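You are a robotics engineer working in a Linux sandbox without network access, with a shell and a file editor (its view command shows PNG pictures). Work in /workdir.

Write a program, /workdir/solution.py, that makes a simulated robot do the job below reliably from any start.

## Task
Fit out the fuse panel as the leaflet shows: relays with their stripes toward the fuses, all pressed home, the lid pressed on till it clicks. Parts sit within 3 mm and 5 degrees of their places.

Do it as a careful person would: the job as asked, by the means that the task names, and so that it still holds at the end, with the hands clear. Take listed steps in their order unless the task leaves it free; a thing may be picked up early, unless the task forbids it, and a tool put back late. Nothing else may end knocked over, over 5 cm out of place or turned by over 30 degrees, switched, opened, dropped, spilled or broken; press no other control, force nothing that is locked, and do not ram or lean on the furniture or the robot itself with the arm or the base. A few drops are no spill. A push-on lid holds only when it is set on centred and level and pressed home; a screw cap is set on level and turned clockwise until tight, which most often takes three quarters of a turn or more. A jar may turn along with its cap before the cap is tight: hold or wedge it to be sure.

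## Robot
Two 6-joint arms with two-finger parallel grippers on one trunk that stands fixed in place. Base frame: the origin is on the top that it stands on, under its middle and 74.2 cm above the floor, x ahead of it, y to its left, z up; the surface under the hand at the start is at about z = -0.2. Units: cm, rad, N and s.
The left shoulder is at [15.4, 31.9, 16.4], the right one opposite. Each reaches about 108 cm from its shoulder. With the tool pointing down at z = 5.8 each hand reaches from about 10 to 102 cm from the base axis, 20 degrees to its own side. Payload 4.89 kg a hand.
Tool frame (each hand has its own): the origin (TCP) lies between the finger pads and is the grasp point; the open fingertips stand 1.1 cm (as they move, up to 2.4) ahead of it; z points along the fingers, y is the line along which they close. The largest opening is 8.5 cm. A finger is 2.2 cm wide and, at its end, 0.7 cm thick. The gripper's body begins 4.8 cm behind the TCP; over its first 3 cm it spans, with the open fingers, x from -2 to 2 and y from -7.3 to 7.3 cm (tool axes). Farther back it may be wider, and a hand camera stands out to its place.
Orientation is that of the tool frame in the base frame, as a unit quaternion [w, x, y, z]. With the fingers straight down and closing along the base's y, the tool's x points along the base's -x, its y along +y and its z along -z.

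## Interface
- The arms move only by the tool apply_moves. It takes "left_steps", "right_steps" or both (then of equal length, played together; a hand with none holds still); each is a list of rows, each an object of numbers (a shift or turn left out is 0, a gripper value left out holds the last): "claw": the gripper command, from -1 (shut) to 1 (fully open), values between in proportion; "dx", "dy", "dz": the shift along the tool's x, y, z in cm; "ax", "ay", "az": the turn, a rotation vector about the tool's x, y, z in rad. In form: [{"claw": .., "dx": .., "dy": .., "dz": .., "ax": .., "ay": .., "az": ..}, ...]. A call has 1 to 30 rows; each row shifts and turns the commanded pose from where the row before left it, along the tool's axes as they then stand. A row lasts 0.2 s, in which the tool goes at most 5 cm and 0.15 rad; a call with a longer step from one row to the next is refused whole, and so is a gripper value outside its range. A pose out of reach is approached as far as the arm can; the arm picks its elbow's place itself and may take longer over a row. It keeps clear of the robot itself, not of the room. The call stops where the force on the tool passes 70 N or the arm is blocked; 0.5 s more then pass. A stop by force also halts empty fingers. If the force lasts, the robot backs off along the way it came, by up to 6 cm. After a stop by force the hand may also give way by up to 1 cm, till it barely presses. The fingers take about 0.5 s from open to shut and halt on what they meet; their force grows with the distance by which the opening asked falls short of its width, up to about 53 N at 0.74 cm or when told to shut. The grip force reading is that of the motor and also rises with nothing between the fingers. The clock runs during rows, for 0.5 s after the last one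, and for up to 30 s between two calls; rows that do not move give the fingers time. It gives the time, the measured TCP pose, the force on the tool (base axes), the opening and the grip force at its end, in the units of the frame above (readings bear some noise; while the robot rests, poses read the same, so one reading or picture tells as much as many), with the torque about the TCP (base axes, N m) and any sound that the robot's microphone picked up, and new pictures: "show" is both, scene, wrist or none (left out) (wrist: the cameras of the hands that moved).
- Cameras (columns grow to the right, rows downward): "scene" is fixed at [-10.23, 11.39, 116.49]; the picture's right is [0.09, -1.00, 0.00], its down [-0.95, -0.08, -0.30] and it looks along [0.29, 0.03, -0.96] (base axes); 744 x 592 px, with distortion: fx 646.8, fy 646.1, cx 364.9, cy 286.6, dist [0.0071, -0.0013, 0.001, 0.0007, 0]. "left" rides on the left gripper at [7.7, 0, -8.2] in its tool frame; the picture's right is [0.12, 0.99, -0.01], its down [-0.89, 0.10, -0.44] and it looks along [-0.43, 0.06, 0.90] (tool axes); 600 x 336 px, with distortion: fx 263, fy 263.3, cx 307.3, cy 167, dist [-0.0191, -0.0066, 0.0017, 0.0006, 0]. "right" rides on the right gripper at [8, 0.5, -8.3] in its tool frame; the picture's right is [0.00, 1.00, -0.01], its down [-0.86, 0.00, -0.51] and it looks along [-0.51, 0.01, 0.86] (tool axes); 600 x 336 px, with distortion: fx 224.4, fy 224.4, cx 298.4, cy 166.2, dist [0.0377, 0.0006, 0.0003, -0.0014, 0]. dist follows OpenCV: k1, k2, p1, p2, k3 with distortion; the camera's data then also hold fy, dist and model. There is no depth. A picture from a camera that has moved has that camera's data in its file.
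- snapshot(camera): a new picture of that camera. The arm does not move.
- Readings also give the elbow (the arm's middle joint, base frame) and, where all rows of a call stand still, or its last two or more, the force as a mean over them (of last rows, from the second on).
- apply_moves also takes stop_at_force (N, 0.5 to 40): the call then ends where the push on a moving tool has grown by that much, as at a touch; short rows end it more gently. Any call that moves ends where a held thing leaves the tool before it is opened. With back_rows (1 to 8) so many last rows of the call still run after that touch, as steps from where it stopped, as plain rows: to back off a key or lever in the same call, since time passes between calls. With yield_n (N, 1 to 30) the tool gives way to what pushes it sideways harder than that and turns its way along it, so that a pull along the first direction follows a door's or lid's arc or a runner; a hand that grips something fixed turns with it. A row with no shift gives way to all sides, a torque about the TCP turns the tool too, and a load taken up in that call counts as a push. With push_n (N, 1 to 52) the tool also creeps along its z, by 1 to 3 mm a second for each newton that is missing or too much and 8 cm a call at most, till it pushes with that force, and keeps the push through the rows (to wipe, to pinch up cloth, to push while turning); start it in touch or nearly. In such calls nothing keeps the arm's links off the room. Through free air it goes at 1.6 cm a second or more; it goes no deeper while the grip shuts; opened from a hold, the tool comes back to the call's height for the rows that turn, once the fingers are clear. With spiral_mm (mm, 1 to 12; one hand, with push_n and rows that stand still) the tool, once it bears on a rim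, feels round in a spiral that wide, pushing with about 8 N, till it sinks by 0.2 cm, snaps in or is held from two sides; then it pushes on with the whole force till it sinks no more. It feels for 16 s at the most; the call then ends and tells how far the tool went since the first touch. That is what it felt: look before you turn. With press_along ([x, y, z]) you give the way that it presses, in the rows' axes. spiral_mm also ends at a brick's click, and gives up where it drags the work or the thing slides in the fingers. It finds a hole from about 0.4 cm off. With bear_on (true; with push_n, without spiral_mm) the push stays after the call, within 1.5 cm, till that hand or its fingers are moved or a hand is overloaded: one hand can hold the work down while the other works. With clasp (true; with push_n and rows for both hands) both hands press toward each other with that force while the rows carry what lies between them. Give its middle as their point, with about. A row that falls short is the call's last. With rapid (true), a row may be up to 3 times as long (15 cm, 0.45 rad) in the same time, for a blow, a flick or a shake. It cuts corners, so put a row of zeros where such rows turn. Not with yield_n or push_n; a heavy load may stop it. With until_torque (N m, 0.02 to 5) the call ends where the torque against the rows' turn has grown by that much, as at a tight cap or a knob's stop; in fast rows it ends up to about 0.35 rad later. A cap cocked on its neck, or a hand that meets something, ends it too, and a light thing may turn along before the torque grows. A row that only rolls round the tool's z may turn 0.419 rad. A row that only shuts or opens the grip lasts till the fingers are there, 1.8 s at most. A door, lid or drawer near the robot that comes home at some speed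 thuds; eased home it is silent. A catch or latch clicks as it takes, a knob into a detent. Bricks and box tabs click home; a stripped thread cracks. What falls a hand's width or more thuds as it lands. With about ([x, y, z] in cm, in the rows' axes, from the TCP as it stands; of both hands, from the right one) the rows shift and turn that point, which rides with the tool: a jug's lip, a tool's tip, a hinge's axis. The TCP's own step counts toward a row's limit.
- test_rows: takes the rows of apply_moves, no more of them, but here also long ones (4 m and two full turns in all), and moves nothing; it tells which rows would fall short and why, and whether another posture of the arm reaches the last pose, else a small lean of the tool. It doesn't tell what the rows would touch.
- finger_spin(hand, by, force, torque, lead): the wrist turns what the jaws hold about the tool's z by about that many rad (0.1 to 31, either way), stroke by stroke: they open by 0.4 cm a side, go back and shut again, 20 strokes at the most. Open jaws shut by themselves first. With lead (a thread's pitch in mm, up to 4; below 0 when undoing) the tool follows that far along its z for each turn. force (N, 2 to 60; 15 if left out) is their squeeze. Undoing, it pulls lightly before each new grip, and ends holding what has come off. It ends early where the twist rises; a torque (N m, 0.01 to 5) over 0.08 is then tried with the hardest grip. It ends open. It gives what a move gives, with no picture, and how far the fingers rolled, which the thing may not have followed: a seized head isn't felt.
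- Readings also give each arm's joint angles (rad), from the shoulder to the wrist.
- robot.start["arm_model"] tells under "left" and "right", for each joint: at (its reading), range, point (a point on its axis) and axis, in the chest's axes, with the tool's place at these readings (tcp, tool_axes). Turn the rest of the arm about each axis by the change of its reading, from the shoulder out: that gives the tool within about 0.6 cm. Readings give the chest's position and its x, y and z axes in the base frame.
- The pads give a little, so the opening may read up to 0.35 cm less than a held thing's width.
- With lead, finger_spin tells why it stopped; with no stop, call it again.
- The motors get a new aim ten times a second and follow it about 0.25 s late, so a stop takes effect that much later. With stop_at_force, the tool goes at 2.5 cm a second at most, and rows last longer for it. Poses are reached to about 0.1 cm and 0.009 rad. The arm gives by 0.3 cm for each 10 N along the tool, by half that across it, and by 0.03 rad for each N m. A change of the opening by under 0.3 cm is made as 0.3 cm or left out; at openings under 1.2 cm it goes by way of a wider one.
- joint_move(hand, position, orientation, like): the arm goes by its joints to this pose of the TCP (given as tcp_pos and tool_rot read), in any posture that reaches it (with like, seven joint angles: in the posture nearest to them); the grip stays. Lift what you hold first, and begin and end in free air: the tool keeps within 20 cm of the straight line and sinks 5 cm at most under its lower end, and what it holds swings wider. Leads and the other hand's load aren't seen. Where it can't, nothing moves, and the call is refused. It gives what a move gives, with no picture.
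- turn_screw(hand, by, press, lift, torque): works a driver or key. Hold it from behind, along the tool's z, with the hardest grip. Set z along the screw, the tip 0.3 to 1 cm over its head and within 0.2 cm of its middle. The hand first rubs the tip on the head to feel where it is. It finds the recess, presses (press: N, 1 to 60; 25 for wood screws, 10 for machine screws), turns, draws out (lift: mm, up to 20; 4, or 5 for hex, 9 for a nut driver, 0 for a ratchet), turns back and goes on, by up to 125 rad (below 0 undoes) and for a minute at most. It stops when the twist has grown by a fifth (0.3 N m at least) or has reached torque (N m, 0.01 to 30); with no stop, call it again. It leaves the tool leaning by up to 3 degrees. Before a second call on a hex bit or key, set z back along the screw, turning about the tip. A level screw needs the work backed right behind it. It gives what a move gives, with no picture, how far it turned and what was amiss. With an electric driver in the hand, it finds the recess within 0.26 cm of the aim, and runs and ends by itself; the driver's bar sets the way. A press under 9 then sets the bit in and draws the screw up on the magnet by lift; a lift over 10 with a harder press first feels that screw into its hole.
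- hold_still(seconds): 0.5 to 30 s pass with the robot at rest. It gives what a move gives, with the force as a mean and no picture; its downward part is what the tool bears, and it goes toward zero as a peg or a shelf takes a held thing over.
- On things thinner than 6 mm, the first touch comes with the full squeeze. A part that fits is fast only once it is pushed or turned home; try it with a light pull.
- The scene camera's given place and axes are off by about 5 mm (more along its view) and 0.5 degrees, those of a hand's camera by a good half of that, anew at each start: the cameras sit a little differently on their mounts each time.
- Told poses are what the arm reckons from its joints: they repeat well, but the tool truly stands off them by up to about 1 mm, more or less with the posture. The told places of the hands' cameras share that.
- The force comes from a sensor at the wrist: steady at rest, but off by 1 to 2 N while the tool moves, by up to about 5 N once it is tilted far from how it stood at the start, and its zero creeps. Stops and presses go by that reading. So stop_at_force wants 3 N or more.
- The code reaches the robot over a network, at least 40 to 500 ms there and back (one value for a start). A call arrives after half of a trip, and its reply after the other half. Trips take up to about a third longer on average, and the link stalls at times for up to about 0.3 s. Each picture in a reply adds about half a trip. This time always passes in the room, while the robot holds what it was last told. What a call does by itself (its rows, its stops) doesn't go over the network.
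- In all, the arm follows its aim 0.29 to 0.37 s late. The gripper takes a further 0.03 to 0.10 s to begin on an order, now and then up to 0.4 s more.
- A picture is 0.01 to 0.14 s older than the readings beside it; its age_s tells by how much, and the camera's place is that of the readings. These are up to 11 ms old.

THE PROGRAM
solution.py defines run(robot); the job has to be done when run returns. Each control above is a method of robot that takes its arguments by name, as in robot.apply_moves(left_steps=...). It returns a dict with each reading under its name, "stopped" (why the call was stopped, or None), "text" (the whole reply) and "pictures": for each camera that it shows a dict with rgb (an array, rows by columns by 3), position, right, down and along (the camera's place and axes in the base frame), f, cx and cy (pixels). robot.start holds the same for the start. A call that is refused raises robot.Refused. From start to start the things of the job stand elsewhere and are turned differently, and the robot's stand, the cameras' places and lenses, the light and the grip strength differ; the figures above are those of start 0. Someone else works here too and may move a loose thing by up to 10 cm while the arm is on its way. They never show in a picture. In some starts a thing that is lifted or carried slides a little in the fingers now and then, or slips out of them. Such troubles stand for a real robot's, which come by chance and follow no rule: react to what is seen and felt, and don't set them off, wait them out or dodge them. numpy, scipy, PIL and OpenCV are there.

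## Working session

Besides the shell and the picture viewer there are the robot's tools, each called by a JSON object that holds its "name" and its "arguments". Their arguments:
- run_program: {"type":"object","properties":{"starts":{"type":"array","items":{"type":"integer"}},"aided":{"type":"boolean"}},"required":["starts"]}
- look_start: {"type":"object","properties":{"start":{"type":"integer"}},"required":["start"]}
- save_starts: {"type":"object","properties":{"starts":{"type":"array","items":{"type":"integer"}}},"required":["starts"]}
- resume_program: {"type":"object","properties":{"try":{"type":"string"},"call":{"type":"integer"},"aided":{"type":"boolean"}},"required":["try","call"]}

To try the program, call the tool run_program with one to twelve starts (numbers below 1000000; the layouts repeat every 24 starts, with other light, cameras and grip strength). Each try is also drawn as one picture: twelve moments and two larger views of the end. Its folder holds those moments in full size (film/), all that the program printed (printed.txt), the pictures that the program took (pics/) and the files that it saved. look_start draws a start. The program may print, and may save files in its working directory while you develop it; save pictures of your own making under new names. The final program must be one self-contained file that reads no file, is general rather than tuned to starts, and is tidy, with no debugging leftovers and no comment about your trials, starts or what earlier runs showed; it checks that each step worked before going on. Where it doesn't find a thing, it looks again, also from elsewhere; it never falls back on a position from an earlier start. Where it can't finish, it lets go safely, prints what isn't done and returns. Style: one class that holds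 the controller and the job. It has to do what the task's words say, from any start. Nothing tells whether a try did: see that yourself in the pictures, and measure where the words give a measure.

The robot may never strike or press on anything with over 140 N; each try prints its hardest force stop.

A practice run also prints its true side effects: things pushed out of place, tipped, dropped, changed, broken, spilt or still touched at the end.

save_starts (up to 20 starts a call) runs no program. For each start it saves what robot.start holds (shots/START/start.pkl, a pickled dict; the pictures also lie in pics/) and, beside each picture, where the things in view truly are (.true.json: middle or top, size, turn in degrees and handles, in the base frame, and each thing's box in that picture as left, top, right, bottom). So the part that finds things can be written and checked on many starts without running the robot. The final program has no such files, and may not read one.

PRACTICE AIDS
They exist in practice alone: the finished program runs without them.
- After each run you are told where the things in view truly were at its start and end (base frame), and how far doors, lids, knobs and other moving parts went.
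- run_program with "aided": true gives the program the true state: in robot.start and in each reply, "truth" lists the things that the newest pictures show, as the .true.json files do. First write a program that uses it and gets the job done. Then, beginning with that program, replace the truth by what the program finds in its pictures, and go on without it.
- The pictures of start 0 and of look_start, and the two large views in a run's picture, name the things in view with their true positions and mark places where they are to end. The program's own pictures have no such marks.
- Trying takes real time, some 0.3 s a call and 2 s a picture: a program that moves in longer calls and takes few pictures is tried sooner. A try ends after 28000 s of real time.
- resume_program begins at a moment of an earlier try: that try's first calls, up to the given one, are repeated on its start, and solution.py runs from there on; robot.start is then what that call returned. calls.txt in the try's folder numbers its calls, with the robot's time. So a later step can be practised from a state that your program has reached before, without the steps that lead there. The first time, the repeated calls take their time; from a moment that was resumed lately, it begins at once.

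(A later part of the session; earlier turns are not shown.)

{"name": "run_program", "arguments": {"starts": [37,38,43,44,46,41,34,27], "aided": true}}

```text
start 37: the program ran to its end; ended at 1678 s after 848 calls; force stops 0; side effects: none; picture: runs/018_start37/film.png
truly, at the start (base frame, cm): blade fuse middle [48.7, 11.2, 0.4], turned -37.0 degrees; blade fuse middle [57.4, 32.5, 0.4], turned -51.0 degrees; blade fuse middle [51.9, 49.3, 0.4], turned -53.0 degrees; blade fuse middle [32.0, 19.2, 1.0], turned -171.0 degrees; blade fuse middle [13.7, 30.3, 0.4], turned 144.0 degrees; blade fuse middle [26.3, 28.0, 0.4], turned -33.0 degrees; blade fuse middle [38.4, 48.9, 0.4], turned -96.0 degrees; blade fuse middle [43.7, 28.1, 0.4], turned 33.0 degrees; blade fuse middle [38.7, 20.5, 0.4], turned 65.0 degrees; cube relay middle [11.0, 3.5, 1.3], turned -113.0 degrees; cube relay middle [31.4, -38.0, 1.3], turned -91.0 degrees; cube relay middle [45.2, -1.3, 1.3], turned 118.0 degrees; cube relay middle [22.6, -13.8, 1.3], turned -120.0 degrees; cube relay middle [40.4, 6.3, 1.3], turned 132.0 degrees; panel lid middle [37.3, -19.7, 3.2], turned 94.0 degrees; fuse panel leaflet middle [61.2, -12.4, 14.3], turned -101.0 degrees
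truly, at the end (base frame, cm): blade fuse middle [24.7, 8.5, 4.2], turned -103.0 degrees; blade fuse middle [27.6, 4.2, 4.2], turned -103.0 degrees; blade fuse middle [29.1, 11.2, 4.2], turned -103.0 degrees; blade fuse middle [26.3, 15.4, 4.2], turned 77.0 degrees; blade fuse middle [23.1, 1.6, 4.2], turned -103.0 degrees; blade fuse middle [25.5, 11.9, 4.1], turned 77.0 degrees; blade fuse middle [26.8, 0.7, 4.1], turned 77.0 degrees; blade fuse middle [28.3, 7.7, 4.2], turned 77.0 degrees; blade fuse middle [29.9, 14.5, 4.1], turned 77.0 degrees; blade fuse middle [23.9, 5.0, 4.1], turned 77.0 degrees; cube relay middle [31.6, 3.2, 4.5], turned -103.0 degrees; cube relay middle [34.2, 13.6, 4.5], turned -103.0 degrees; cube relay middle [33.3, 10.1, 4.5], turned -103.0 degrees; cube relay middle [32.5, 6.7, 4.4], turned -103.0 degrees; cube relay middle [30.9, -0.3, 4.5], turned -103.0 degrees; panel lid middle [28.7, 7.6, 5.6], turned 77.0 degrees
fit_seat[(0, 0)]: the jaws did not close on the relay
fit_seat[(0, 3)]: the jaws did not close on the relay
fit_seat[(0, 3)]: the jaws did not close on the relay
fit_seat[(0, 3)]: the jaws did not close on the relay
fit_seat[(2, 1)]: the jaws did not close on the fuse
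fit_lid[]: the lid does not go on
The panel is fitted out and its lid is on.
sim 1677 real 1519 pics 176

start 38: the program ran to its end; ended at 1832 s after 929 calls; force stops 2, the hardest at 74 N; side effects: none; picture: runs/018_start38/film.png
truly, at the start (base frame, cm): blade fuse middle [10.4, 1.1, 0.2], turned -155.0 degrees; blade fuse middle [0.4, 27.9, 0.2], turned 30.0 degrees; blade fuse middle [9.3, 11.5, 0.2], turned -20.0 degrees; blade fuse middle [6.7, -6.8, 0.2], turned -153.0 degrees; blade fuse middle [12.9, -19.9, 0.2], turned 95.0 degrees; blade fuse middle [37.5, 7.5, 0.2], turned 115.0 degrees; blade fuse middle [2.4, 17.3, 0.2], turned 64.0 degrees; blade fuse middle [23.1, 2.5, 0.3], turned -109.0 degrees; blade fuse middle [39.1, -12.6, 0.2], turned -169.0 degrees; blade fuse middle [40.0, -0.5, 0.2], turned -44.0 degrees; cube relay middle [33.2, -30.9, 1.1], turned -57.0 degrees; cube relay middle [22.7, -39.2, 1.1], turned -135.0 degrees; cube relay middle [10.5, -13.1, 1.1], turned -65.0 degrees; cube relay middle [36.8, -54.1, 1.1], turned -133.0 degrees; panel lid middle [45.3, -31.1, 3.1], turned -86.0 degrees; fuse panel leaflet middle [62.4, -4.7, 13.6], turned -77.0 degrees
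truly, at the end (base frame, cm): blade fuse middle [22.1, -12.3, 4.1], turned 104.0 degrees; blade fuse middle [26.7, -15.0, 4.1], turned 104.0 degrees; blade fuse middle [20.3, -5.1, 4.1], turned -76.0 degrees; blade fuse middle [25.0, -7.8, 4.1], turned 104.0 degrees; blade fuse middle [23.8, -19.5, 4.1], turned 104.0 degrees; blade fuse middle [21.2, -8.7, 4.1], turned -76.0 degrees; blade fuse middle [27.6, -18.6, 4.1], turned 104.0 degrees; blade fuse middle [25.8, -11.4, 4.1], turned -76.0 degrees; blade fuse middle [22.9, -15.9, 4.1], turned -76.0 degrees; blade fuse middle [24.1, -4.2, 4.1], turned 104.0 degrees; cube relay middle [28.5, -3.1, 4.5], turned -76.0 degrees; cube relay middle [31.1, -14.0, 4.5], turned -76.0 degrees; cube relay middle [29.3, -6.7, 4.4], turned -76.0 degrees; cube relay middle [32.0, -17.5, 4.4], turned -76.0 degrees; cube relay middle [30.2, -10.3, 4.4], turned -76.0 degrees; panel lid middle [26.2, -11.3, 5.6], turned -76.0 degrees
fit_seat[(0, 3)]: the relay is no longer where it was
fit_seat[(1, 3)]: the hands find no place to meet
fit_lid[]: the lid does not go on
fit_lid[]: the lid does not go on
The panel is fitted out and its lid is on.
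sim 1831 real 1627 pics 195

start 43: the program ran to its end; ended at 1731 s after 785 calls; force stops 0; side effects: none; picture: runs/018_start43/film.png
truly, at the start (base frame, cm): blade fuse middle [15.0, 14.5, 0.0], turned -46.0 degrees; blade fuse middle [49.2, 11.1, 0.0], turned -104.0 degrees; blade fuse middle [5.0, 26.9, 0.0], turned 91.0 degrees; blade fuse middle [40.3, 7.8, 0.0], turned 15.0 degrees; blade fuse middle [35.9, 20.7, 0.0], turned -130.0 degrees; blade fuse middle [9.5, 22.4, 0.0], turned 121.0 degrees; blade fuse middle [44.4, 31.4, 0.0], turned 180.0 degrees; blade fuse middle [44.2, 16.2, 0.0], turned -56.0 degrees; cube relay middle [17.9, -4.2, 0.8], turned -122.0 degrees; cube relay middle [48.7, 0.8, 0.8], turned 80.0 degrees; cube relay middle [15.4, -18.4, 0.8], turned 157.0 degrees; cube relay middle [31.7, -17.1, 2.3], turned -3.0 degrees; cube relay middle [21.7, -12.2, 0.8], turned -9.0 degrees; panel lid middle [47.4, -21.6, 2.7], turned -81.0 degrees; fuse panel leaflet middle [64.3, 10.2, 12.1], turned -79.0 degrees; relay holder middle [32.0, -17.2, 0.5], turned -79.0 degrees
truly, at the end (base frame, cm): blade fuse middle [22.7, 5.4, 3.8], turned 100.0 degrees; blade fuse middle [27.0, 2.6, 3.7], turned 100.0 degrees; blade fuse middle [21.5, 12.4, 3.7], turned 100.0 degrees; blade fuse middle [25.8, 9.5, 3.7], turned 100.0 degrees; blade fuse middle [24.0, -1.6, 3.7], turned 100.0 degrees; blade fuse middle [22.1, 8.9, 3.8], turned 100.0 degrees; blade fuse middle [27.6, -1.0, 3.8], turned 100.0 degrees; blade fuse middle [26.4, 6.1, 3.7], turned -80.0 degrees; blade fuse middle [23.3, 1.9, 3.8], turned -80.0 degrees; blade fuse middle [25.2, 13.1, 3.7], turned 100.0 degrees; cube relay middle [31.2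, 3.3, 4.0], turned -80.0 degrees; cube relay middle [29.4, 13.8, 4.0], turned -80.0 degrees; cube relay middle [30.0, 10.2, 4.1], turned -80.0 degrees; cube relay middle [30.6, 6.8, 4.0], turned -80.0 degrees; cube relay middle [31.8, -0.1, 4.1], turned -80.0 degrees; panel lid middle [26.8, 6.1, 5.2], turned -80.0 degrees
fit_lid[]: the lid does not go on
fit_lid[]: the lid does not go on
fit_lid[]: the lid does not go on
fit_lid[]: the lid does not go on
fit_lid[]: the lid does not go on
The panel is fitted out and its lid is on.
sim 1731 real 1531 pics 173

start 44: the program ran to its end; ended at 1505 s after 728 calls; force stops 0; side effects: none; picture: runs/018_start44/film.png
truly, at the start (base frame, cm): blade fuse middle [25.1, 57.2, 0.0], turned -4.0 degrees; blade fuse middle [18.4, 36.2, 0.0], turned -10.0 degrees; blade fuse middle [46.9, 51.4, 0.0], turned 157.0 degrees; blade fuse middle [41.7, 22.4, 0.0], turned 3.0 degrees; blade fuse middle [18.1, 43.9, 0.0], turned 48.0 degrees; blade fuse middle [29.5, 28.5, 0.0], turned -97.0 degrees; blade fuse middle [13.1, 22.1, 0.0], turned -64.0 degrees; blade fuse middle [43.3, 12.1, 0.0], turned -6.0 degrees; blade fuse middle [44.1, 28.1, 0.0], turned -2.0 degrees; cube relay middle [46.8, 4.5, 0.9], turned -90.0 degrees; cube relay middle [8.6, -20.4, 0.9], turned 146.0 degrees; cube relay middle [14.3, -5.2, 0.9], turned 69.0 degrees; cube relay middle [16.4, 10.0, 0.9], turned 160.0 degrees; cube relay middle [14.5, -19.4, 0.9], turned -66.0 degrees; panel lid middle [35.1, -20.7, 2.8], turned 86.0 degrees; fuse holder middle [38.9, 39.0, 0.6], turned -131.0 degrees
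truly, at the end (base frame, cm): blade fuse middle [27.8, 10.0, 3.8], turned -96.0 degrees; blade fuse middle [24.4, 13.9, 3.9], turned -96.0 degrees; blade fuse middle [25.1, 21.1, 3.8], turned 84.0 degrees; blade fuse middle [28.5, 17.2, 3.8], turned 84.0 degrees; blade fuse middle [23.7, 6.8, 3.9], turned 84.0 degrees; blade fuse middle [24.7, 17.5, 3.8], turned -96.0 degrees; blade fuse middle [27.4, 6.4, 3.9], turned 84.0 degrees; blade fuse middle [28.1, 13.6, 3.9], turned 84.0 degrees; blade fuse middle [28.8, 20.7, 3.9], turned -96.0 degrees; blade fuse middle [24.0, 10.4, 3.9], turned -96.0 degrees; cube relay middle [32.1, 9.5, 4.2], turned -95.0 degrees; cube relay middle [33.1, 20.3, 4.2], turned -95.0 degrees; cube relay middle [32.9, 16.6, 4.2], turned -96.0 degrees; cube relay middle [32.4, 13.2, 4.2], turned -96.0 degrees; cube relay middle [31.7, 6.0, 4.1], turned -95.0 degrees; panel lid middle [28.5, 13.5, 5.3], turned 84.0 degrees
fit_seat[(0, 0)]: the relay is no longer where it was
fit_seat[(1, 3)]: the jaws did not close on the fuse
fit_seat[(2, 2)]: the jaws did not close on the fuse
fit_seat[(2, 4)]: the right arm finds no clear way
The panel is fitted out and its lid is on.
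sim 1504 real 1355 pics 172

start 46: the program ran to its end; ended at 1669 s after 842 calls; force stops 1, the hardest at 104 N; side effects: none; picture: runs/018_start46/film.png
truly, at the start (base frame, cm): blade fuse middle [39.6, 23.9, -0.4], turned -4.0 degrees; blade fuse middle [30.8, 48.3, -0.4], turned -113.0 degrees; blade fuse middle [26.5, 22.9, -0.4], turned 146.0 degrees; blade fuse middle [8.4, 3.2, -0.4], turned 41.0 degrees; blade fuse middle [33.0, 24.2, -0.4], turned -69.0 degrees; blade fuse middle [8.1, 12.6, -0.4], turned 90.0 degrees; blade fuse middle [42.3, 33.9, -0.4], turned -27.0 degrees; blade fuse middle [-0.3, 30.6, -0.4], turned 116.0 degrees; blade fuse middle [22.9, -4.0, -0.3], turned 102.0 degrees; cube relay middle [41.6, 14.7, 0.6], turned 148.0 degrees; cube relay middle [41.5, -1.2, 0.6], turned -23.0 degrees; cube relay middle [36.0, 8.4, 0.6], turned -155.0 degrees; cube relay middle [7.0, -12.9, 0.6], turned 166.0 degrees; cube relay middle [15.1, -8.7, 0.6], turned 69.0 degrees; panel lid middle [42.6, -24.2, 2.5], turned -116.0 degrees; fuse panel leaflet middle [60.3, 16.5, 11.7], turned -84.0 degrees
truly, at the end (base frame, cm): blade fuse middle [23.9, 4.4, 3.5], turned 99.0 degrees; blade fuse middle [19.5, 7.4, 3.6], turned 99.0 degrees; blade fuse middle [18.5, 14.6, 3.5], turned 99.0 degrees; blade fuse middle [22.8, 11.7, 3.6], turned 99.0 degrees; blade fuse middle [20.6, 0.1, 3.5], turned -81.0 degrees; blade fuse middle [19.0, 11.0, 3.5], turned 99.0 degrees; blade fuse middle [24.5, 0.7, 3.5], turned 99.0 degrees; blade fuse middle [23.3, 8.0, 3.6], turned 99.0 degrees; blade fuse middle [20.1, 3.7, 3.5], turned -81.0 degrees; blade fuse middle [22.2, 15.3, 3.6], turned -81.0 degrees; cube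 relay middle [26.7, 15.9, 3.8], turned -82.0 degrees; cube relay middle [28.3, 5.0, 3.8], turned -81.0 degrees; cube relay middle [27.2, 12.3, 3.8], turned -81.0 degrees; cube relay middle [28.9, 1.4, 3.8], turned -81.0 degrees; cube relay middle [27.8, 8.7, 3.8], turned -81.0 degrees; panel lid middle [23.7, 8.1, 5.0], turned -81.0 degrees
fit_seat[(0, 1)]: the relay slipped out of the fingers
fit_seat[(1, 0)]: the jaws did not close on the fuse
fit_seat[(1, 0)]: the jaws did not close on the fuse
fit_seat[(1, 0)]: the jaws did not close on the fuse
The panel is fitted out and its lid is on.
sim 1668 real 1494 pics 180

start 41: the program ran to its end; ended at 1724 s after 823 calls; force stops 0; side effects: none; picture: runs/018_start41/film.png
truly, at the start (base frame, cm): blade fuse middle [14.9, 17.2, 0.1], turned 137.0 degrees; blade fuse middle [42.8, 31.4, 0.1], turned -51.0 degrees; blade fuse middle [21.4, 15.7, 0.1], turned 121.0 degrees; blade fuse middle [43.3, 20.7, 0.1], turned -89.0 degrees; blade fuse middle [18.0, -0.7, 0.1], turned 114.0 degrees; blade fuse middle [34.9, 49.3, 0.1], turned -93.0 degrees; blade fuse middle [45.0, 13.0, 0.1], turned -93.0 degrees; blade fuse middle [44.1, 0.2, 0.1], turned 159.0 degrees; blade fuse middle [34.8, 16.8, 0.1], turned -8.0 degrees; cube relay middle [16.1, -9.2, 0.9], turned 169.0 degrees; cube relay middle [34.7, -17.6, 0.9], turned 163.0 degrees; cube relay middle [13.0, -15.0, 0.9], turned -55.0 degrees; cube relay middle [43.7, -7.3, 0.9], turned -30.0 degrees; panel lid middle [49.9, -28.8, 2.8], turned -129.0 degrees; fuse panel leaflet middle [59.9, 9.7, 12.3], turned -88.0 degrees; relay holder middle [28.7, -32.3, 0.6], turned -106.0 degrees
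truly, at the end (base frame, cm): blade fuse middle [30.1, -1.0, 3.9], turned 92.0 degrees; blade fuse middle [26.3, 2.3, 3.9], turned -88.0 degrees; blade fuse middle [26.1, 9.4, 3.8], turned 92.0 degrees; blade fuse middle [26.5, -4.7, 3.8], turned -88.0 degrees; blade fuse middle [29.9, 6.0, 3.8], turned 92.0 degrees; blade fuse middle [30.2, -4.5, 3.8], turned 92.0 degrees; blade fuse middle [26.2, 5.8, 3.8], turned -88.0 degrees; blade fuse middle [30.0, 2.5, 3.8], turned -88.0 degrees; blade fuse middle [26.4, -1.2, 3.8], turned 92.0 degrees; blade fuse middle [29.8, 9.5, 3.8], turned 92.0 degrees; cube relay middle [34.0, 9.7, 4.1], turned -88.0 degrees; cube relay middle [34.4, -0.9, 4.1], turned -88.0 degrees; cube relay middle [34.1, 6.1, 4.1], turned -88.0 degrees; cube relay middle [34.3, 2.6, 4.2], turned -88.0 degrees; cube relay middle [34.5, -4.5, 4.2], turned -88.0 degrees; panel lid middle [30.4, 2.5, 5.2], turned -88.0 degrees
fit_lid[]: the lid slipped out of the fingers
fit_lid[]: the lid does not go on
stand_clear[]: the right hand did not arrive: it fell short
stand_clear[]: the left hand did not arrive: it fell short
stand_clear[]: the left hand did not arrive: it fell short
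The panel is fitted out and its lid is on.
sim 1724 real 1511 pics 171

start 34: the program ran to its end; ended at 1573 s after 702 calls; force stops 0; side effects: none; picture: runs/018_start34/film.png
truly, at the start (base frame, cm): blade fuse middle [30.8, 47.6, 0.3], turned 84.0 degrees; blade fuse middle [37.9, 16.8, 0.3], turned 67.0 degrees; blade fuse middle [42.6, 51.3, 0.3], turned 115.0 degrees; blade fuse middle [44.1, 7.0, 0.3], turned 175.0 degrees; blade fuse middle [37.6, 46.3, 0.3], turned 58.0 degrees; blade fuse middle [43.8, 1.2, 0.3], turned 29.0 degrees; blade fuse middle [43.7, 16.8, 0.3], turned -82.0 degrees; blade fuse middle [19.2, 32.7, 0.3], turned -55.0 degrees; blade fuse middle [28.4, 37.4, 0.3], turned -173.0 degrees; blade fuse middle [7.4, 7.3, 0.3], turned -144.0 degrees; cube relay middle [31.4, -21.5, 1.2], turned -30.0 degrees; cube relay middle [11.3, -16.5, 1.2], turned -157.0 degrees; cube relay middle [33.3, -14.1, 1.2], turned -21.0 degrees; cube relay middle [10.1, -2.1, 1.2], turned -23.0 degrees; cube relay middle [13.4, 4.8, 1.2], turned -57.0 degrees; panel lid middle [36.9, -38.8, 3.1], turned 175.0 degrees
truly, at the end (base frame, cm): blade fuse middle [28.9, 0.4, 4.1], turned 78.0 degrees; blade fuse middle [25.9, 4.7, 4.1], turned 78.0 degrees; blade fuse middle [27.4, 11.9, 4.2], turned 78.0 degrees; blade fuse middle [24.3, -2.5, 4.2], turned -102.0 degrees; blade fuse middle [30.4, 7.5, 4.2], turned 78.0 degrees; blade fuse middle [28.1, -3.2, 4.2], turned 78.0 degrees; blade fuse middle [26.6, 8.3, 4.1], turned 78.0 degrees; blade fuse middle [29.6, 3.9, 4.1], turned -102.0 degrees; blade fuse middle [31.2, 11.1, 4.2], turned 78.0 degrees; blade fuse middle [25.1, 1.1, 4.1], turned -102.0 degrees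; cube relay middle [33.1, -0.6, 4.5], turned -102.0 degrees; cube relay middle [35.5, 10.2, 4.5], turned -102.0 degrees; cube relay middle [34.7, 6.6, 4.5], turned -102.0 degrees; cube relay middle [32.4, -4.1, 4.5], turned -102.0 degrees; cube relay middle [33.9, 3.0, 4.5], turned -102.0 degrees; panel lid middle [30.0, 3.8, 5.7], turned -102.0 degrees
fit_seat[(2, 3)]: the jaws did not close on the fuse
fit_seat[(2, 3)]: the jaws did not close on the fuse
fit_lid[]: the lid does not go on
The panel is fitted out and its lid is on.
sim 1573 real 1402 pics 163

start 27: the program ran to its end; ended at 1480 s after 780 calls; force stops 1, the hardest at 70 N; side effects: none; picture: runs/018_start27/film.png
truly, at the start (base frame, cm): blade fuse middle [8.8, 26.0, -0.4], turned -119.0 degrees; blade fuse middle [22.0, 34.9, -0.4], turned -15.0 degrees; blade fuse middle [18.3, 10.7, -0.4], turned -102.0 degrees; blade fuse middle [49.2, 35.3, -0.4], turned -85.0 degrees; blade fuse middle [24.8, 25.5, -0.4], turned 63.0 degrees; blade fuse middle [49.5, 18.8, -0.4], turned 105.0 degrees; blade fuse middle [40.3, 15.1, -0.4], turned -8.0 degrees; blade fuse middle [42.1, 41.6, -0.4], turned -38.0 degrees; blade fuse middle [41.9, 8.2, -0.4], turned 17.0 degrees; blade fuse middle [49.3, 6.7, -0.4], turned -116.0 degrees; cube relay middle [10.4, -28.1, 0.5], turned 62.0 degrees; cube relay middle [28.6, -8.6, 0.5], turned -32.0 degrees; cube relay middle [47.4, -7.0, 0.5], turned -126.0 degrees; cube relay middle [45.8, 0.0, 0.5], turned 136.0 degrees; cube relay middle [26.9, -14.1, 0.5], turned 143.0 degrees; panel lid middle [42.2, -24.0, 2.3], turned -78.0 degrees
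truly, at the end (base frame, cm): blade fuse middle [28.9, 3.2, 3.3], turned 87.0 degrees; blade fuse middle [25.4, 7.0, 3.3], turned 87.0 degrees; blade fuse middle [29.3, 10.3, 3.3], turned 87.0 degrees; blade fuse middle [25.0, 0.0, 3.3], turned 87.0 degrees; blade fuse middle [25.8, 14.2, 3.3], turned -93.0 degrees; blade fuse middle [25.6, 10.6, 3.4], turned 87.0 degrees; blade fuse middle [28.7, -0.2, 3.3], turned 87.0 degrees; blade fuse middle [29.1, 6.8, 3.3], turned 87.0 degrees; blade fuse middle [29.5, 14.0, 3.3], turned 87.0 degrees; blade fuse middle [25.2, 3.5, 3.3], turned -93.0 degrees; cube relay middle [33.2, 3.0, 3.6], turned -93.0 degrees; cube relay middle [33.8, 13.7, 3.7], turned -93.0 degrees; cube relay middle [33.6, 10.2, 3.7], turned -93.0 degrees; cube relay middle [33.0, -0.5, 3.6], turned -93.0 degrees; cube relay middle [33.4, 6.6, 3.6], turned -93.0 degrees; panel lid middle [29.5, 6.8, 4.8], turned -93.0 degrees
fit_seat[(0, 1)]: the jaws did not close on the relay
fit_seat[(1, 3)]: the left arm finds no way to stand aside
fit_lid[]: the lid does not go on
fit_lid[]: the lid does not go on
fit_lid[]: the lid does not go on
fit_lid[]: the lid does not go on
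The panel is fitted out and its lid is on.
sim 1479 real 1382 pics 175
```

```bash
cd /workdir; for s in 43 27 41; do echo == $s; awk '/fit_lid/{f=1} f' runs/018_start$s/log.txt | cut -c1-210 | head -60; done
```

```text
== 43
1347 1178 fit_lid  call 642 pic 149
1355 1186  note_large lid pics[149, 150, 151] -> lid[ 47.5 -21.5   5. ] q0.71 
1355 1187  plan_grasp lid[ 47.5 -21.5   5. ] q0.71  -> right c0.5 o3.3
1355 1187  pick_up lid[ 47.5 -21.5   5. ] q0.71  right c0.5 o3.3 call 648 pic 152
1378 1225   *call 659 right {'push_n': 12, 'spiral_mm': 4}  None [26.62, 6.15, 9.4] F [4.8, 11.5, 2.9] w 1.49 [[-0.15, -0.04, 0.02]]
1396 1225  feel_in right [26.77  6.16  8.32] 1.31 -> False
1396 1225  !! fit_lid the lid does not go on call 659 pic 153
1398 1227 set_down right call 660 pic 153
1412 1239 fit_lid  call 666 pic 153
1420 1247  note_large lid pics[153, 154, 155] -> lid[ 50.4 -23.2   5. ] q0.72 
1420 1247  plan_grasp lid[ 50.4 -23.2   5. ] q0.72  -> right c0.6 o3.3
1420 1247  pick_up lid[ 50.4 -23.2   5. ] q0.72  right c0.6 o3.3 call 672 pic 156
1445 1287   *call 684 right {'push_n': 12, 'spiral_mm': 4}  None [26.72, 6.28, 9.35] F [1.1, 3.0, 3.5] w 1.52 [[-0.08, 0.12, -0.01]]
1463 1287  feel_in right [26.77  6.16  8.32] 1.31 -> False
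1463 1287  !! fit_lid the lid does not go on call 684 pic 157
1465 1289 set_down right call 685 pic 157
1478 1299 fit_lid  call 690 pic 157
1486 1307  note_large lid pics[157, 158, 159] -> lid[ 50.4 -23.3   5. ] q0.73 
1486 1307  plan_grasp lid[ 50.4 -23.3   5. ] q0.73  -> right c0.6 o3.3
1486 1307  pick_up lid[ 50.4 -23.3   5. ] q0.73  right c0.6 o3.3 call 696 pic 160
1509 1350   *call 707 right {'push_n': 12, 'spiral_mm': 4}  None [26.83, 6.27, 9.29] F [-9.3, -0.1, 8.6] w 1.49 [[0.08, 0.05, 0.0]]
1527 1350  feel_in right [26.77  6.16  8.32] 1.31 -> False
1527 1350  !! fit_lid the lid does not go on call 707 pic 161
1529 1353 set_down right call 708 pic 161
1542 1363 fit_lid  call 713 pic 161
1550 1371  note_large lid pics[161, 162, 163] -> lid[ 50.4 -23.2   5. ] q0.72 
1550 1371  plan_grasp lid[ 50.4 -23.2   5. ] q0.72  -> right c0.6 o3.3
1550 1371  pick_up lid[ 50.4 -23.2   5. ] q0.72  right c0.6 o3.3 call 719 pic 164
1574 1410   *call 731 right {'push_n': 12, 'spiral_mm': 4}  None [26.75, 6.28, 9.41] F [-6.3, 3.7, 6.0] w 1.52 [[0.03, -0.02, 0.0]]
1593 1410  feel_in right [26.77  6.16  8.32] 1.31 -> False
1593 1410  !! fit_lid the lid does not go on call 731 pic 165
1595 1413 set_down right call 732 pic 165
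1607 1424 fit_lid  call 737 pic 165
1616 1432  note_large lid pics[165, 166, 167] -> lid[ 50.5 -23.1   5. ] q0.73 
1616 1432  plan_grasp lid[ 50.5 -23.1   5. ] q0.73  -> right c0.6 o3.3
1616 1432  pick_up lid[ 50.5 -23.1   5. ] q0.73  right c0.6 o3.3 call 743 pic 168
1639 1469   *call 754 right {'push_n': 12, 'spiral_mm': 4}  None [26.87, 6.23, 9.41] F [-12.3, 6.0, 5.3] w 1.49 [[0.11, -0.04, 0.0]]
1657 1469  feel_in right [26.77  6.16  8.32] 1.31 -> False
1657 1469  !! fit_lid the lid does not go on call 754 pic 169
1659 1471 set_down right call 755 pic 169
1673 1482 fit_lid  call 761 pic 169
1681 1490  note_large lid pics[169, 170, 171] -> lid[ 50.5 -23.1   5. ] q0.73 
1681 1490  plan_grasp lid[ 50.5 -23.1   5. ] q0.73  -> right c0.6 o3.3
1681 1490  pick_up lid[ 50.5 -23.1   5. ] q0.73  right c0.6 o3.3 call 767 pic 172
1703 1521   *call 777 right {'push_n': 12, 'spiral_mm': 4} it sank and bears again, or is held from two sides; the comm None [26.67, 6.35, 9.36] F [0.3, 1.0, -1.9] w 1.49 [[-0.11, 0.11, 0.05]]
1719 1524   *call 779 right {}  None [26.71, 6.37, 9.26] F [-1.1, -2.1, 17.8] w 1.49 []
1720 1525   *call 780 right {}  snap [26.69, 6.3, 9.21] F [-0.9, -2.4, 26.2] w 1.49 []
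1723 1527  feel_in right [26.77  6.16  8.32] 1.31 -> True
1726 1529 stand_clear  call 783 pic 173
1731 1531 END
== 27
1189 1097 fit_lid  call 667 pic 155
1197 1105  note_large lid pics[155, 156, 157] -> lid[ 42.1 -24.    4.6] q0.69 
1197 1106  plan_grasp lid[ 42.1 -24.    4.6] q0.69  -> right c0.5 o3.3
1197 1106  pick_up lid[ 42.1 -24.    4.6] q0.69  right c0.5 o3.3 call 673 pic 158
1216 1144   *call 683 right {'push_n': 12, 'spiral_mm': 4}  None [29.42, 6.77, 9.01] F [6.6, 12.9, 5.3] w 1.52 [[-0.13, -0.07, 0.02]]
1235 1144  feel_in right [29.47  6.81  7.99] 1.31 -> False
1235 1144  !! fit_lid the lid does not go on call 683 pic 159
1236 1146 set_down right call 684 pic 159
1247 1156 fit_lid  call 689 pic 159
1256 1164  note_large lid pics[159, 160, 161] -> lid[ 36.1 -18.5   4.6] q0.70 
1256 1165  plan_grasp lid[ 36.1 -18.5   4.6] q0.70  -> right c0.5 o3.3
1256 1165  pick_up lid[ 36.1 -18.5   4.6] q0.70  right c0.5 o3.3 call 695 pic 162
1273 1201   *call 704 right {'push_n': 12, 'spiral_mm': 4}  None [29.51, 6.73, 8.94] F [-0.6, 2.3, 5.7] w 1.52 [[-0.03, -0.06, -0.01]]
1291 1201  feel_in right [29.47  6.81  7.99] 1.31 -> False
1291 1201  !! fit_lid the lid does not go on call 704 pic 163
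1293 1203 set_down right call 705 pic 163
1305 1213 fit_lid  call 711 pic 163
1314 1220  note_large lid pics[163, 164, 165] -> lid[ 36.2 -18.5   4.6] q0.70 
1314 1221  plan_grasp lid[ 36.2 -18.5   4.6] q0.70  -> right c0.6 o3.3
1314 1221  pick_up lid[ 36.2 -18.5   4.6] q0.70  right c0.6 o3.3 call 717 pic 166
1333 1257   *call 727 right {'push_n': 12, 'spiral_mm': 4}  None [29.48, 6.87, 9.0] F [0.6, 0.4, 5.1] w 1.48 [[-0.04, -0.03, 0.0]]
1351 1257  feel_in right [29.47  6.81  7.99] 1.31 -> False
1351 1257  !! fit_lid the lid does not go on call 727 pic 167
1353 1259 set_down right call 728 pic 167
1365 1269 fit_lid  call 734 pic 167
1374 1277  note_large lid pics[167, 168, 169] -> lid[ 36.1 -18.6   4.6] q0.71 
1374 1277  plan_grasp lid[ 36.1 -18.6   4.6] q0.71  -> right c0.6 o3.3
1374 1277  pick_up lid[ 36.1 -18.6   4.6] q0.71  right c0.6 o3.3 call 740 pic 170
1395 1316   *call 752 right {'push_n': 12, 'spiral_mm': 4}  None [29.52, 6.84, 9.32] F [1.0, -6.9, 11.0] w 1.56 [[-0.01, 0.08, -0.03]]
1413 1316  feel_in right [29.47  6.81  7.99] 1.31 -> False
1413 1316  !! fit_lid the lid does not go on call 752 pic 171
1415 1322 set_down right call 753 pic 171
1419 1330  *call 756 right {'stop_at_force': 6} the force on the tool changed by as much as was asked; the c None [36.14, -18.65, 6.9] F [0.5, 0.0, -1.2] w 1.52 []
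1426 1332 fit_lid  call 758 pic 171
1434 1339  note_large lid pics[171, 172, 173] -> lid[ 36.2 -18.7   4.6] q0.70 
1434 1340  plan_grasp lid[ 36.2 -18.7   4.6] q0.70  -> right c0.6 o3.3
1434 1340  pick_up lid[ 36.2 -18.7   4.6] q0.70  right c0.6 o3.3 call 764 pic 174
1451 1373   *call 772 right {'push_n': 12, 'spiral_mm': 4} it sank and bears again, or is held from two sides; the comm None [29.53, 6.87, 9.26] F [0.0, -0.2, 1.2] w 1.48 [[0.0, -0.01, 0.0]]
1468 1375   *call 774 right {}  None [29.53, 6.89, 9.24] F [-0.4, -3.4, 20.1] w 1.48 []
1470 1376   *call 775 right {}  snap [29.52, 6.82, 9.15] F [-5.1, -2.1, 29.0] w 1.48 []
1472 1378  feel_in right [29.47  6.81  7.99] 1.31 -> True
1475 1379 stand_clear  call 778 pic 175
1479 1382 END
== 41
1516 1338 fit_lid  call 733 pic 147
1526 1346  note_large lid pics[147, 148, 149] -> lid[ 49.9 -28.7   5.1] q0.61 
1526 1347  plan_grasp lid[ 49.9 -28.7   5.1] q0.61  -> right c0.6 o3.3
1526 1347  pick_up lid[ 49.9 -28.7   5.1] q0.61  right c0.6 o3.3 call 739 pic 150
1538 1355   *call 745 right {} the held thing left the tool; the commanded pose is now the  None [49.86, -28.74, 13.92] F [0.1, 0.7, -0.8] w 0.0 []
1540 1355   !! pick_up the lid slipped out of the fingers call 745 pic 151
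1540 1355 fit_lid  call 745 pic 151
1540 1355  survey  call 745 pic 151
1589 1395   note_large lid pics[151, 152, 153, 154, 155, 156, 157, 158, 159, 160, 161, 162] -> lid[ 50.  -28.6   5.1] q0.45 
1589 1397   note_large fuse holder pics[151, 152, 153, 154, 155, 156, 157, 158, 159, 160, 161, 162] -> fuse holder[32.4 30.6  0.7] q0.76 
1589 1398   note_large relay holder pics[151, 152, 153, 154, 155, 156, 157, 158, 159, 160, 161, 162] -> relay holder[ 28.7 -32.2   0.7] q0.73 
1589 1399   note_parts pics[151, 152, 153, 154, 155, 156, 157, 158, 159, 160, 161, 162] [30.32  2.5   3.44] 99 -> []
1607 1411  note_large lid pics[163, 164, 165] -> lid[ 50.  -28.6   5.1] q0.61 
1607 1411  plan_grasp lid[ 50.  -28.6   5.1] q0.61  -> right c0.6 o3.3
1607 1411  pick_up lid[ 50.  -28.6   5.1] q0.61  right c0.6 o3.3 call 778 pic 166
1631 1449   *call 789 right {'push_n': 12, 'spiral_mm': 4}  None [30.37, 2.55, 9.56] F [-6.4, 12.9, 6.6] w 1.48 [[-0.01, -0.06, 0.0]]
1649 1449  feel_in right [30.33  2.5   8.44] 1.30 -> False
1649 1449  !! fit_lid the lid does not go on call 789 pic 167
1651 1451 set_down right call 790 pic 167
1657 1460  *call 793 right {'stop_at_force': 6} the force on the tool changed by as much as was asked; the c None [47.34, -27.89, 7.03] F [-0.3, 1.1, -2.7] w 1.48 []
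1665 1462 fit_lid  call 795 pic 167
1674 1470  note_large lid pics[167, 168, 169] -> lid[ 47.3 -27.9   5.1] q0.60 
1674 1470  plan_grasp lid[ 47.3 -27.9   5.1] q0.60  -> right c0.6 o3.3
1674 1470  pick_up lid[ 47.3 -27.9   5.1] q0.60  right c0.6 o3.3 call 801 pic 170
1696 1495   *call 811 right {'push_n': 12, 'spiral_mm': 4} it sank and bears again, or is held from two sides; the comm None [30.29, 2.48, 9.54] F [1.2, 0.6, -1.6] w 1.48 [[-0.13, 0.01, 0.07]]
1706 1498   *call 813 right {}  None [30.35, 2.57, 9.45] F [-0.7, 0.4, 19.2] w 1.48 []
1707 1499   *call 814 right {}  None [30.35, 2.57, 9.44] F [0.5, -0.5, 28.5] w 1.48 []
1709 1501   *call 815 right {}  None [30.3, 2.51, 9.4] F [0.6, 1.9, 32.9] w 1.48 []
1710 1502   *call 816 right {}  snap [30.36, 2.51, 9.34] F [2.3, 2.9, 35.8] w 1.48 []
1713 1504  feel_in right [30.33  2.5   8.44] 1.30 -> True
1717 1506 stand_clear  call 819 pic 171
1718 1509  *call 821 right {}  None [9.9, -3.27, 23.43] F [57.3, 2.9, -10.5] w 3.0 []
1721 1509  !! stand_clear the right hand did not arrive: it fell short call 821 pic 171
1721 1509 stand_clear  call 821 pic 171
1721 1510  *call 822 left {}  None [5.15, 3.7, 24.57] F [-55.9, -2.8, 9.6] w 8.51 []
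1722 1510  !! stand_clear the left hand did not arrive: it fell short call 822 pic 171
1722 1510 stand_clear  call 822 pic 171
1722 1511  *call 823 left {}  None [5.15, 3.7, 24.57] F [-55.7, -3.1, 9.5] w 8.51 []
1724 1511  !! stand_clear the left hand did not arrive: it fell short call 823 pic 171
1724 1511 END
```

```bash
cd /workdir; for s in 37 38 43 44 46 41 34 27; do echo == $s; awk '/fit_lid/{exit} 1' runs/018_start$s/log.txt | grep -n -E '!!|nudge|press_on|hold_down|shove|passed|70 N|force limit' | cut -c1-170; done
```

```text
== 37
13: 124  124   !! pick_up the jaws did not close on the relay call 65 pic 27
65: 358  340     nudge [-5.9  6.1  0.8]
73: 373  352   press_on left [32.49  6.73  6.12] 1.09 -> True
78: 394  376   !! pick_up the jaws did not close on the relay call 207 pic 54
83: 416  394   !! pick_up the jaws did not close on the relay call 219 pic 57
88: 440  414   !! pick_up the jaws did not close on the relay call 232 pic 60
139: 664  614     nudge [-2.9  8.5  3.9]
148: 682  629   press_on right [29.92 14.57  5.82] 1.19 -> True
215: 975  898     nudge [-5.7  7.3  0.7]
222: 990  911   press_on left [26.76  0.74  5.77] 1.19 -> True
249:1123 1022   !! pick_up the jaws did not close on the fuse call 578 pic 130
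269:1240 1128     nudge [-5.1  7.5  2.3]
277:1255 1142   press_on left [25.43 11.94  5.77] 1.19 -> True
313:1455 1322     nudge [-5.9  7.5  1.4]
320:1470 1335   press_on left [23.89  5.01  5.77] 1.19 -> True
337:1542 1401     nudge [-7.6  2.8 -1.1]
344:1557 1413   press_on right [23.07  1.6   5.82] 1.19 -> True
== 38
57: 324  317     nudge [-6.   5.3  0.8]
65: 339  327   press_on left [ 30.09 -10.32   6.12] 1.14 -> True
70: 357  342   !! pick_up the relay is no longer where it was call 187 pic 51
151: 827  751     nudge [-6.5  5.   0.6]
158: 842  767   press_on left [24.85 -7.79  5.76] 1.24 -> True
179: 943  855     nudge [-6.8  6.2  0.5]
186: 953  865    *call 488 right {} the force on the tool passed its limit at 74 N (the readings snap [25.78, -11.43, 8.16] F [-2.3, -1.0, 2.4] w 0.0 []
187: 957  868   press_on right [ 25.78 -11.43   5.8 ] 1.24 -> True
200:1042  937    !! plan_meeting the hands find no place to meet call 528 pic 127
219:1130 1013     nudge [-5.2  6.5  1.5]
227:1146 1026   press_on left [ 26.62 -14.99   5.76] 1.24 -> True
261:1282 1151     nudge [-6.7  4.8 -0.1]
268:1297 1163   press_on right [20.23 -5.16  5.8 ] 1.24 -> True
286:1366 1225     nudge [-6.7  7.7  1.8]
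293:1381 1237   press_on right [21.11 -8.76  5.8 ] 1.24 -> True
310:1455 1306     nudge [-6.7  5.2  0.7]
316:1465 1315    *call 759 left {} the force on the tool passed its limit at 70 N (the readings snap [21.93, -12.27, 8.1] F [0.7, -0.1, 1.2] w 0.0 []
317:1469 1317   press_on left [ 21.95 -12.32   5.76] 1.24 -> True
334:1536 1378     nudge [-6.4  6.9  1.8]
341:1551 1390   press_on right [ 22.87 -15.96   5.8 ] 1.24 -> True
359:1627 1456     nudge [-7.3  7.5  1.9]
366:1641 1467   press_on right [ 23.75 -19.56   5.8 ] 1.24 -> True
== 43
43: 283  261   hold_down left relay holder[ 32.1 -17.1   0.5] q0.75  [ 31.63 -16.99   1.12] -> None
== 44
13: 111  119   !! pick_up the relay is no longer where it was call 59 pic 27
143: 802  734   !! pick_up the jaws did not close on the fuse call 387 pic 99
217:1156 1045   !! pick_up the jaws did not close on the fuse call 562 pic 137
221:1168 1054  shove_clear fuse[18.4 37.   0.1] q0.82 h44 call 568 pic 139
258:1353 1223   !! pick_up the right arm finds no clear way call 654 pic 157
== 46
25: 170  164     nudge [-6.3  7.1  0.6]
32: 181  174    *call 99 left {} the force on the tool passed its limit at 104 N (the reading snap [26.67, 15.83, 8.01] F [0.2, -0.7, 3.4] w 0.0 []
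33: 185  177   press_on left [26.71 15.93  5.61] 1.13 -> True
39: 206  195   !! pick_up the relay slipped out of the fingers call 111 pic 35
56: 300  285     nudge [-5.8  5.3 -1.5]
65: 316  299   press_on right [27.18 12.33  5.54] 1.13 -> True
82: 385  362     nudge [-6.6  7.  -0.5]
90: 400  373   press_on left [27.82  8.66  5.61] 1.13 -> True
107: 466  440     nudge [-5.2  4.5 -0.2]
114: 481  452   press_on left [28.37  5.02  5.61] 1.13 -> True
131: 557  524     nudge [-6.7  4.8 -2.4]
139: 571  536   press_on left [28.92  1.39  5.61] 1.13 -> True
144: 599  559   !! pick_up the jaws did not close on the fuse call 325 pic 73
149: 628  582   !! pick_up the jaws did not close on the fuse call 338 pic 76
158: 684  624   !! pick_up the jaws did not close on the fuse call 364 pic 82
162: 696  634  shove_clear fuse[-0.9 30.5 -0.3] q0.83 h-142 call 371 pic 84
== 41
56: 366  341     nudge [-5.7  7.4  1.3]
60: 375  346   press_on right [34.22  2.63  5.78] 1.08 -> True
138: 794  709     nudge [-5.1  7.5  2.4]
145: 810  722   press_on left [29.95  2.5   5.44] 1.18 -> True
163: 899  803     nudge [-4.5  7.1  1.8]
168: 913  812   press_on left [30.06 -1.02  5.44] 1.18 -> True
184: 995  886     nudge [-6.3  5.   0.6]
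192:1013  901   press_on right [30.19 -4.55  5.44] 1.18 -> True
209:1099  973     nudge [-5.1  5.1  1.3]
217:1117  987   press_on right [26.01  9.4   5.44] 1.18 -> True
236:1235 1087     nudge [-5.7  6.3  0.8]
243:1252 1100   press_on left [26.13  5.9   5.44] 1.18 -> True
261:1332 1173     nudge [-6.2  7.4  1.4]
266:1345 1183   press_on right [26.25  2.36  5.44] 1.18 -> True
299:1498 1322     nudge [-6.2  5.9  1.4]
307:1516 1338   press_on right [26.48 -4.68  5.44] 1.18 -> True
== 34
209:1190 1061   !! pick_up the jaws did not close on the fuse call 534 pic 131
214:1214 1080   !! pick_up the jaws did not close on the fuse call 546 pic 134
218:1226 1090  shove_clear fuse[8.3 6.5 0.3] q0.88 h-137 call 551 pic 136
238:1351 1205     nudge [-7.5  6.6  1.7]
245:1368 1220   press_on left [25.11  1.17  5.8 ] 1.22 -> True
== 27
28: 178  169   !! pick_up the jaws did not close on the relay call 100 pic 35
63: 329  314     nudge [-5.3  6.1 -0.2]
69: 338  323    *call 197 left {} the force on the tool passed its limit at 70 N (the readings snap [33.54, 6.58, 7.68] F [-0.1, 0.3, 2.1] w 0.0 []
70: 342  325   press_on left [33.39  6.65  5.26] 1.10 -> True
153: 701  652  !! fit_seat the left arm finds no way to stand aside call 395 pic 99
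186: 834  772     nudge [-5.8  4.1  0.6]
192: 846  785   press_on right [28.7  -0.28  4.95] 1.19 -> True
```

```bash
cd /workdir; cat > dev/forces.py <<'E'
import sys,re,glob,numpy as np
for f in sorted(glob.glob('runs/%s_*/log.txt'%sys.argv[1])):
    L=open(f).read().split('\n')
    for i,l in enumerate(L):
        m=re.search(r'F \[([^\]]*)\]',l)
        if m and '*call' in l:
            F=np.linalg.norm(eval(m.group(1)))
            msg=l.split('}')[1][:50].strip()
            known=any(k in l for k in('it sank and','changed by as much','}  None','}  snap','snapped','clicked'))
            if F>float(sys.argv[2]) or not known: print(f.split('/')[1],i+1,l[:190])
E
python3 dev/forces.py 018 45 | head -50
```

```text
018_start27 69  338  323    *call 197 left {} the force on the tool passed its limit at 70 N (the readings snap [33.54, 6.58, 7.68] F [-0.1, 0.3, 2.1] w 0.0 []
018_start37 146  676  625    *call 359 right {}  None [29.97, 14.69, 8.46] F [-3.8, 2.7, 45.8] w 0.0 []
018_start37 147  677  626    *call 360 right {}  snap [29.83, 14.69, 8.09] F [-2.4, 5.2, 46.7] w 0.0 []
018_start38 186  953  865    *call 488 right {} the force on the tool passed its limit at 74 N (the readings snap [25.78, -11.43, 8.16] F [-2.3, -1.0, 2.4] w 0.0 []
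018_start38 316 1465 1315    *call 759 left {} the force on the tool passed its limit at 70 N (the readings snap [21.93, -12.27, 8.1] F [0.7, -0.1, 1.2] w 0.0 []
018_start41 191 1008  898    *call 476 right {}  snap [30.3, -4.73, 7.71] F [2.2, -17.5, 43.2] w 0.0 []
018_start41 306 1511 1335    *call 731 right {}  snap [26.47, -4.54, 7.66] F [-1.9, 4.5, 44.8] w 0.0 []
018_start41 312 1538 1355   *call 745 right {} the held thing left the tool; the commanded pose is now the  None [49.86, -28.74, 13.92] F [0.1, 0.7, -0.8] w 0.0 []
018_start41 339 1718 1509  *call 821 right {}  None [9.9, -3.27, 23.43] F [57.3, 2.9, -10.5] w 3.0 []
018_start41 342 1721 1510  *call 822 left {}  None [5.15, 3.7, 24.57] F [-55.9, -2.8, 9.6] w 8.51 []
018_start41 345 1722 1511  *call 823 left {}  None [5.15, 3.7, 24.57] F [-55.7, -3.1, 9.5] w 8.51 []
018_start46 32  181  174    *call 99 left {} the force on the tool passed its limit at 104 N (the reading snap [26.67, 15.83, 8.01] F [0.2, -0.7, 3.4] w 0.0 []
018_start46 38  204  195   *call 111 left {} the held thing left the tool; the commanded pose is now the  None [35.35, 8.13, 9.04] F [0.5, 0.2, 0.5] w 0.0 []
018_start46 356 1660 1490   *call 838 left {}  snap [23.76, 8.03, 10.73] F [-4.7, 6.3, 46.8] w 0.0 []
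```

```bash
cd /workdir; sed -n 14,34p runs/018_start46/log.txt | cut -c1-200; echo; sed -n 172,188p runs/018_start38/log.txt | cut -c1-200; echo;  sed -n 178,193p runs/018_start41/log.txt | cut -c1-200; echo; sed -n 56,71p runs/018_start27/log.txt | cut -c1-200
```

```text
 120  109   plan_meeting right -> c3.9 [41.  4. 12.]
 132  124   measure_grip right pics[27, 28] [ 0.04 -0.   -0.03] [ 0.    0.01 -0.  ]
 132  124   plan_meeting right -> c-8.2 [41.  4. 12.]
 145  138   measure_grip left pics[29, 30] [-0.  0. -0.] [ 0. -0. -0.]
 145  138  plug_in left (0, 0) call 79 pic 31
 148  142   measure_grip left pics[31] [-0. -0. -0.] [ 0. -0.  0.]
 152  154    *call 83 left {'push_n': 12, 'spiral_mm': 4} it sank and bears again, or is held from two sides; the comm None [26.74, 16.16, 7.57] F [-0.6, -0.1, 3.3] w 2.72 [[0.04, 0.14, -0.08]]
 160  155    *call 84 left {}  None [26.75, 16.14, 7.52] F [-3.3, 0.9, 15.0] w 2.72 []
 161  157    *call 85 left {}  None [26.75, 16.16, 7.34] F [-3.8, 0.2, 19.9] w 2.72 []
 163  158    *call 86 left {}  None [26.71, 16.14, 7.27] F [-3.4, 2.4, 31.1] w 2.72 []
 164  159    *call 87 left {}  None [26.73, 16.15, 7.23] F [-6.0, 1.8, 35.2] w 2.72 []
 170  164     nudge [-6.3  7.1  0.6]
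 170  164    is_held_in left -> True
 170  164   feel_in left [26.71 15.93  5.61] 1.13 -> True
 174  168    *call 95 left {'stop_at_force': 6} the force on the tool changed by as much as was asked; the c None [26.74, 15.88, 8.49] F [0.7, -0.5, 2.7] w 0.0 []
 177  170    *call 96 left {}  None [26.75, 15.88, 8.48] F [-0.8, -1.4, 12.9] w 0.0 []
 178  171    *call 97 left {}  None [26.79, 15.87, 8.47] F [-1.8, 1.9, 27.1] w 0.0 []
 179  173    *call 98 left {}  None [26.84, 15.87, 8.38] F [-2.8, 0.7, 37.1] w 0.0 []
 181  174    *call 99 left {} the force on the tool passed its limit at 104 N (the reading snap [26.67, 15.83, 8.01] F [0.2, -0.7, 3.4] w 0.0 []
 185  177   press_on left [26.71 15.93  5.61] 1.13 -> True
 185  177 fit_seat (0, 1) call 101 pic 32

 912  827  plug_in right (1, 2) call 465 pic 118
 918  833   measure_grip right pics[118] [0.17 0.   0.05] [ 0.   -0.05 -0.  ]
 922  845    *call 471 right {'push_n': 12, 'spiral_mm': 4} it sank and bears again, or is held from two sides; the comm None [25.85, -11.44, 7.72] F [0.7, 0.5, 0.7] w 0.88 [[0.0, -0.06, -0.03]]
 933  847    *call 473 right {}  None [25.85, -11.43, 7.34] F [-2.1, -0.4, 13.8] w 0.88 []
 934  848    *call 474 right {}  None [25.84, -11.41, 7.28] F [-3.7, -1.6, 23.6] w 0.88 []
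 936  849    *call 475 right {}  None [25.85, -11.41, 7.18] F [-5.7, -3.4, 32.1] w 0.88 []
 937  850    *call 476 right {}  None [25.84, -11.41, 7.15] F [-4.5, -1.5, 33.8] w 0.88 []
 943  855     nudge [-6.8  6.2  0.5]
 943  855    is_held_in right -> True
 943  855   feel_in right [ 25.78 -11.43   5.8 ] 1.24 -> True
 947  859    *call 484 right {'stop_at_force': 6} the force on the tool changed by as much as was asked; the c None [25.84, -11.39, 8.68] F [-0.1, 0.8, -0.7] w 0.0 []
 950  861    *call 485 right {}  None [25.88, -11.39, 8.66] F [-1.1, 0.5, 12.8] w 0.0 []
 951  862    *call 486 right {}  None [25.89, -11.35, 8.64] F [-0.5, -1.7, 23.6] w 0.0 []
 952  863    *call 487 right {}  None [25.88, -11.35, 8.58] F [-0.6, -2.2, 33.2] w 0.0 []
 953  865    *call 488 right {} the force on the tool passed its limit at 74 N (the readings snap [25.78, -11.43, 8.16] F [-2.3, -1.0, 2.4] w 0.0 []
 957  868   press_on right [ 25.78 -11.43   5.8 ] 1.24 -> True
 957  868 fit_seat (1, 3) call 490 pic 119

 960  854  plug_in right (1, 4) call 453 pic 103
 968  862   measure_grip right pics[103] [-0.07 -0.   -0.04] [-0. -0.  0.]
 972  876    *call 459 right {'push_n': 12, 'spiral_mm': 4} it sank and bears again, or is held from two sides; the comm None [30.08, -4.23, 7.06] F [0.8, 0.2, 0.4] w 0.84 [[-0.13, 0.23, -0.23]]
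 985  879    *call 461 right {}  None [30.1, -4.25, 6.88] F [-3.1, -4.4, 19.8] w 0.84 []
 986  880    *call 462 right {}  None [30.1, -4.25, 6.87] F [-5.0, -6.3, 29.8] w 0.84 []
 988  882    *call 463 right {}  None [30.08, -4.26, 6.86] F [-4.2, -5.7, 34.4] w 0.84 []
 995  886     nudge [-6.3  5.   0.6]
 995  886    is_held_in right -> True
 995  886   feel_in right [30.19 -4.55  5.44] 1.18 -> True
 999  891    *call 471 right {'stop_at_force': 6} the force on the tool changed by as much as was asked; the c None [30.3, -4.58, 8.38] F [1.1, 1.2, 0.0] w 0.0 []
1003  894    *call 473 right {}  None [30.39, -4.68, 8.25] F [0.1, -5.6, 19.8] w 0.0 []
1005  895    *call 474 right {}  None [30.46, -4.72, 8.19] F [1.0, -10.8, 30.9] w 0.0 []
1006  897    *call 475 right {}  None [30.33, -4.74, 7.85] F [1.5, -13.5, 34.8] w 0.0 []
1008  898    *call 476 right {}  snap [30.3, -4.73, 7.71] F [2.2, -17.5, 43.2] w 0.0 []
1013  901   press_on right [30.19 -4.55  5.44] 1.18 -> True
1013  901 fit_seat (2, 0) call 478 pic 104

 307  294   measure_grip left pics[55] [0. 0. 0.] [ 0.  0. -0.]
 310  305    *call 180 left {'push_n': 12, 'spiral_mm': 4} it sank and bears again, or is held from two sides; the comm None [33.24, 6.94, 7.07] F [-0.7, -0.3, 1.4] w 2.64 [[-0.2, 0.18, -0.28]]
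 319  306    *call 181 left {}  None [33.24, 6.94, 7.07] F [-2.9, 1.6, 12.0] w 2.64 []
 320  307    *call 182 left {}  None [33.24, 6.96, 7.01] F [-5.0, 3.5, 23.3] w 2.64 []
 321  308    *call 183 left {}  None [33.21, 6.96, 6.94] F [-3.9, 2.8, 30.7] w 2.64 []
 322  309    *call 184 left {}  None [33.21, 6.95, 6.89] F [-4.6, 2.6, 32.5] w 2.64 []
 323  310    *call 185 left {}  None [33.21, 6.95, 6.89] F [-4.5, 3.4, 34.1] w 2.6 []
 329  314     nudge [-5.3  6.1 -0.2]
 329  314    is_held_in left -> True
 329  314   feel_in left [33.39  6.65  5.26] 1.10 -> True
 333  318    *call 193 left {'stop_at_force': 6} the force on the tool changed by as much as was asked; the c None [33.46, 6.59, 8.12] F [-0.5, 0.1, 0.6] w 0.0 []
 336  320    *call 195 left {}  None [33.52, 6.55, 8.08] F [-0.7, -1.3, 19.8] w 0.0 []
 337  321    *call 196 left {}  None [33.54, 6.53, 8.06] F [-0.4, 0.8, 32.4] w 0.0 []
 338  323    *call 197 left {} the force on the tool passed its limit at 70 N (the readings snap [33.54, 6.58, 7.68] F [-0.1, 0.3, 2.1] w 0.0 []
 342  325   press_on left [33.39  6.65  5.26] 1.10 -> True
 342  325 fit_seat (0, 3) call 199 pic 56
```

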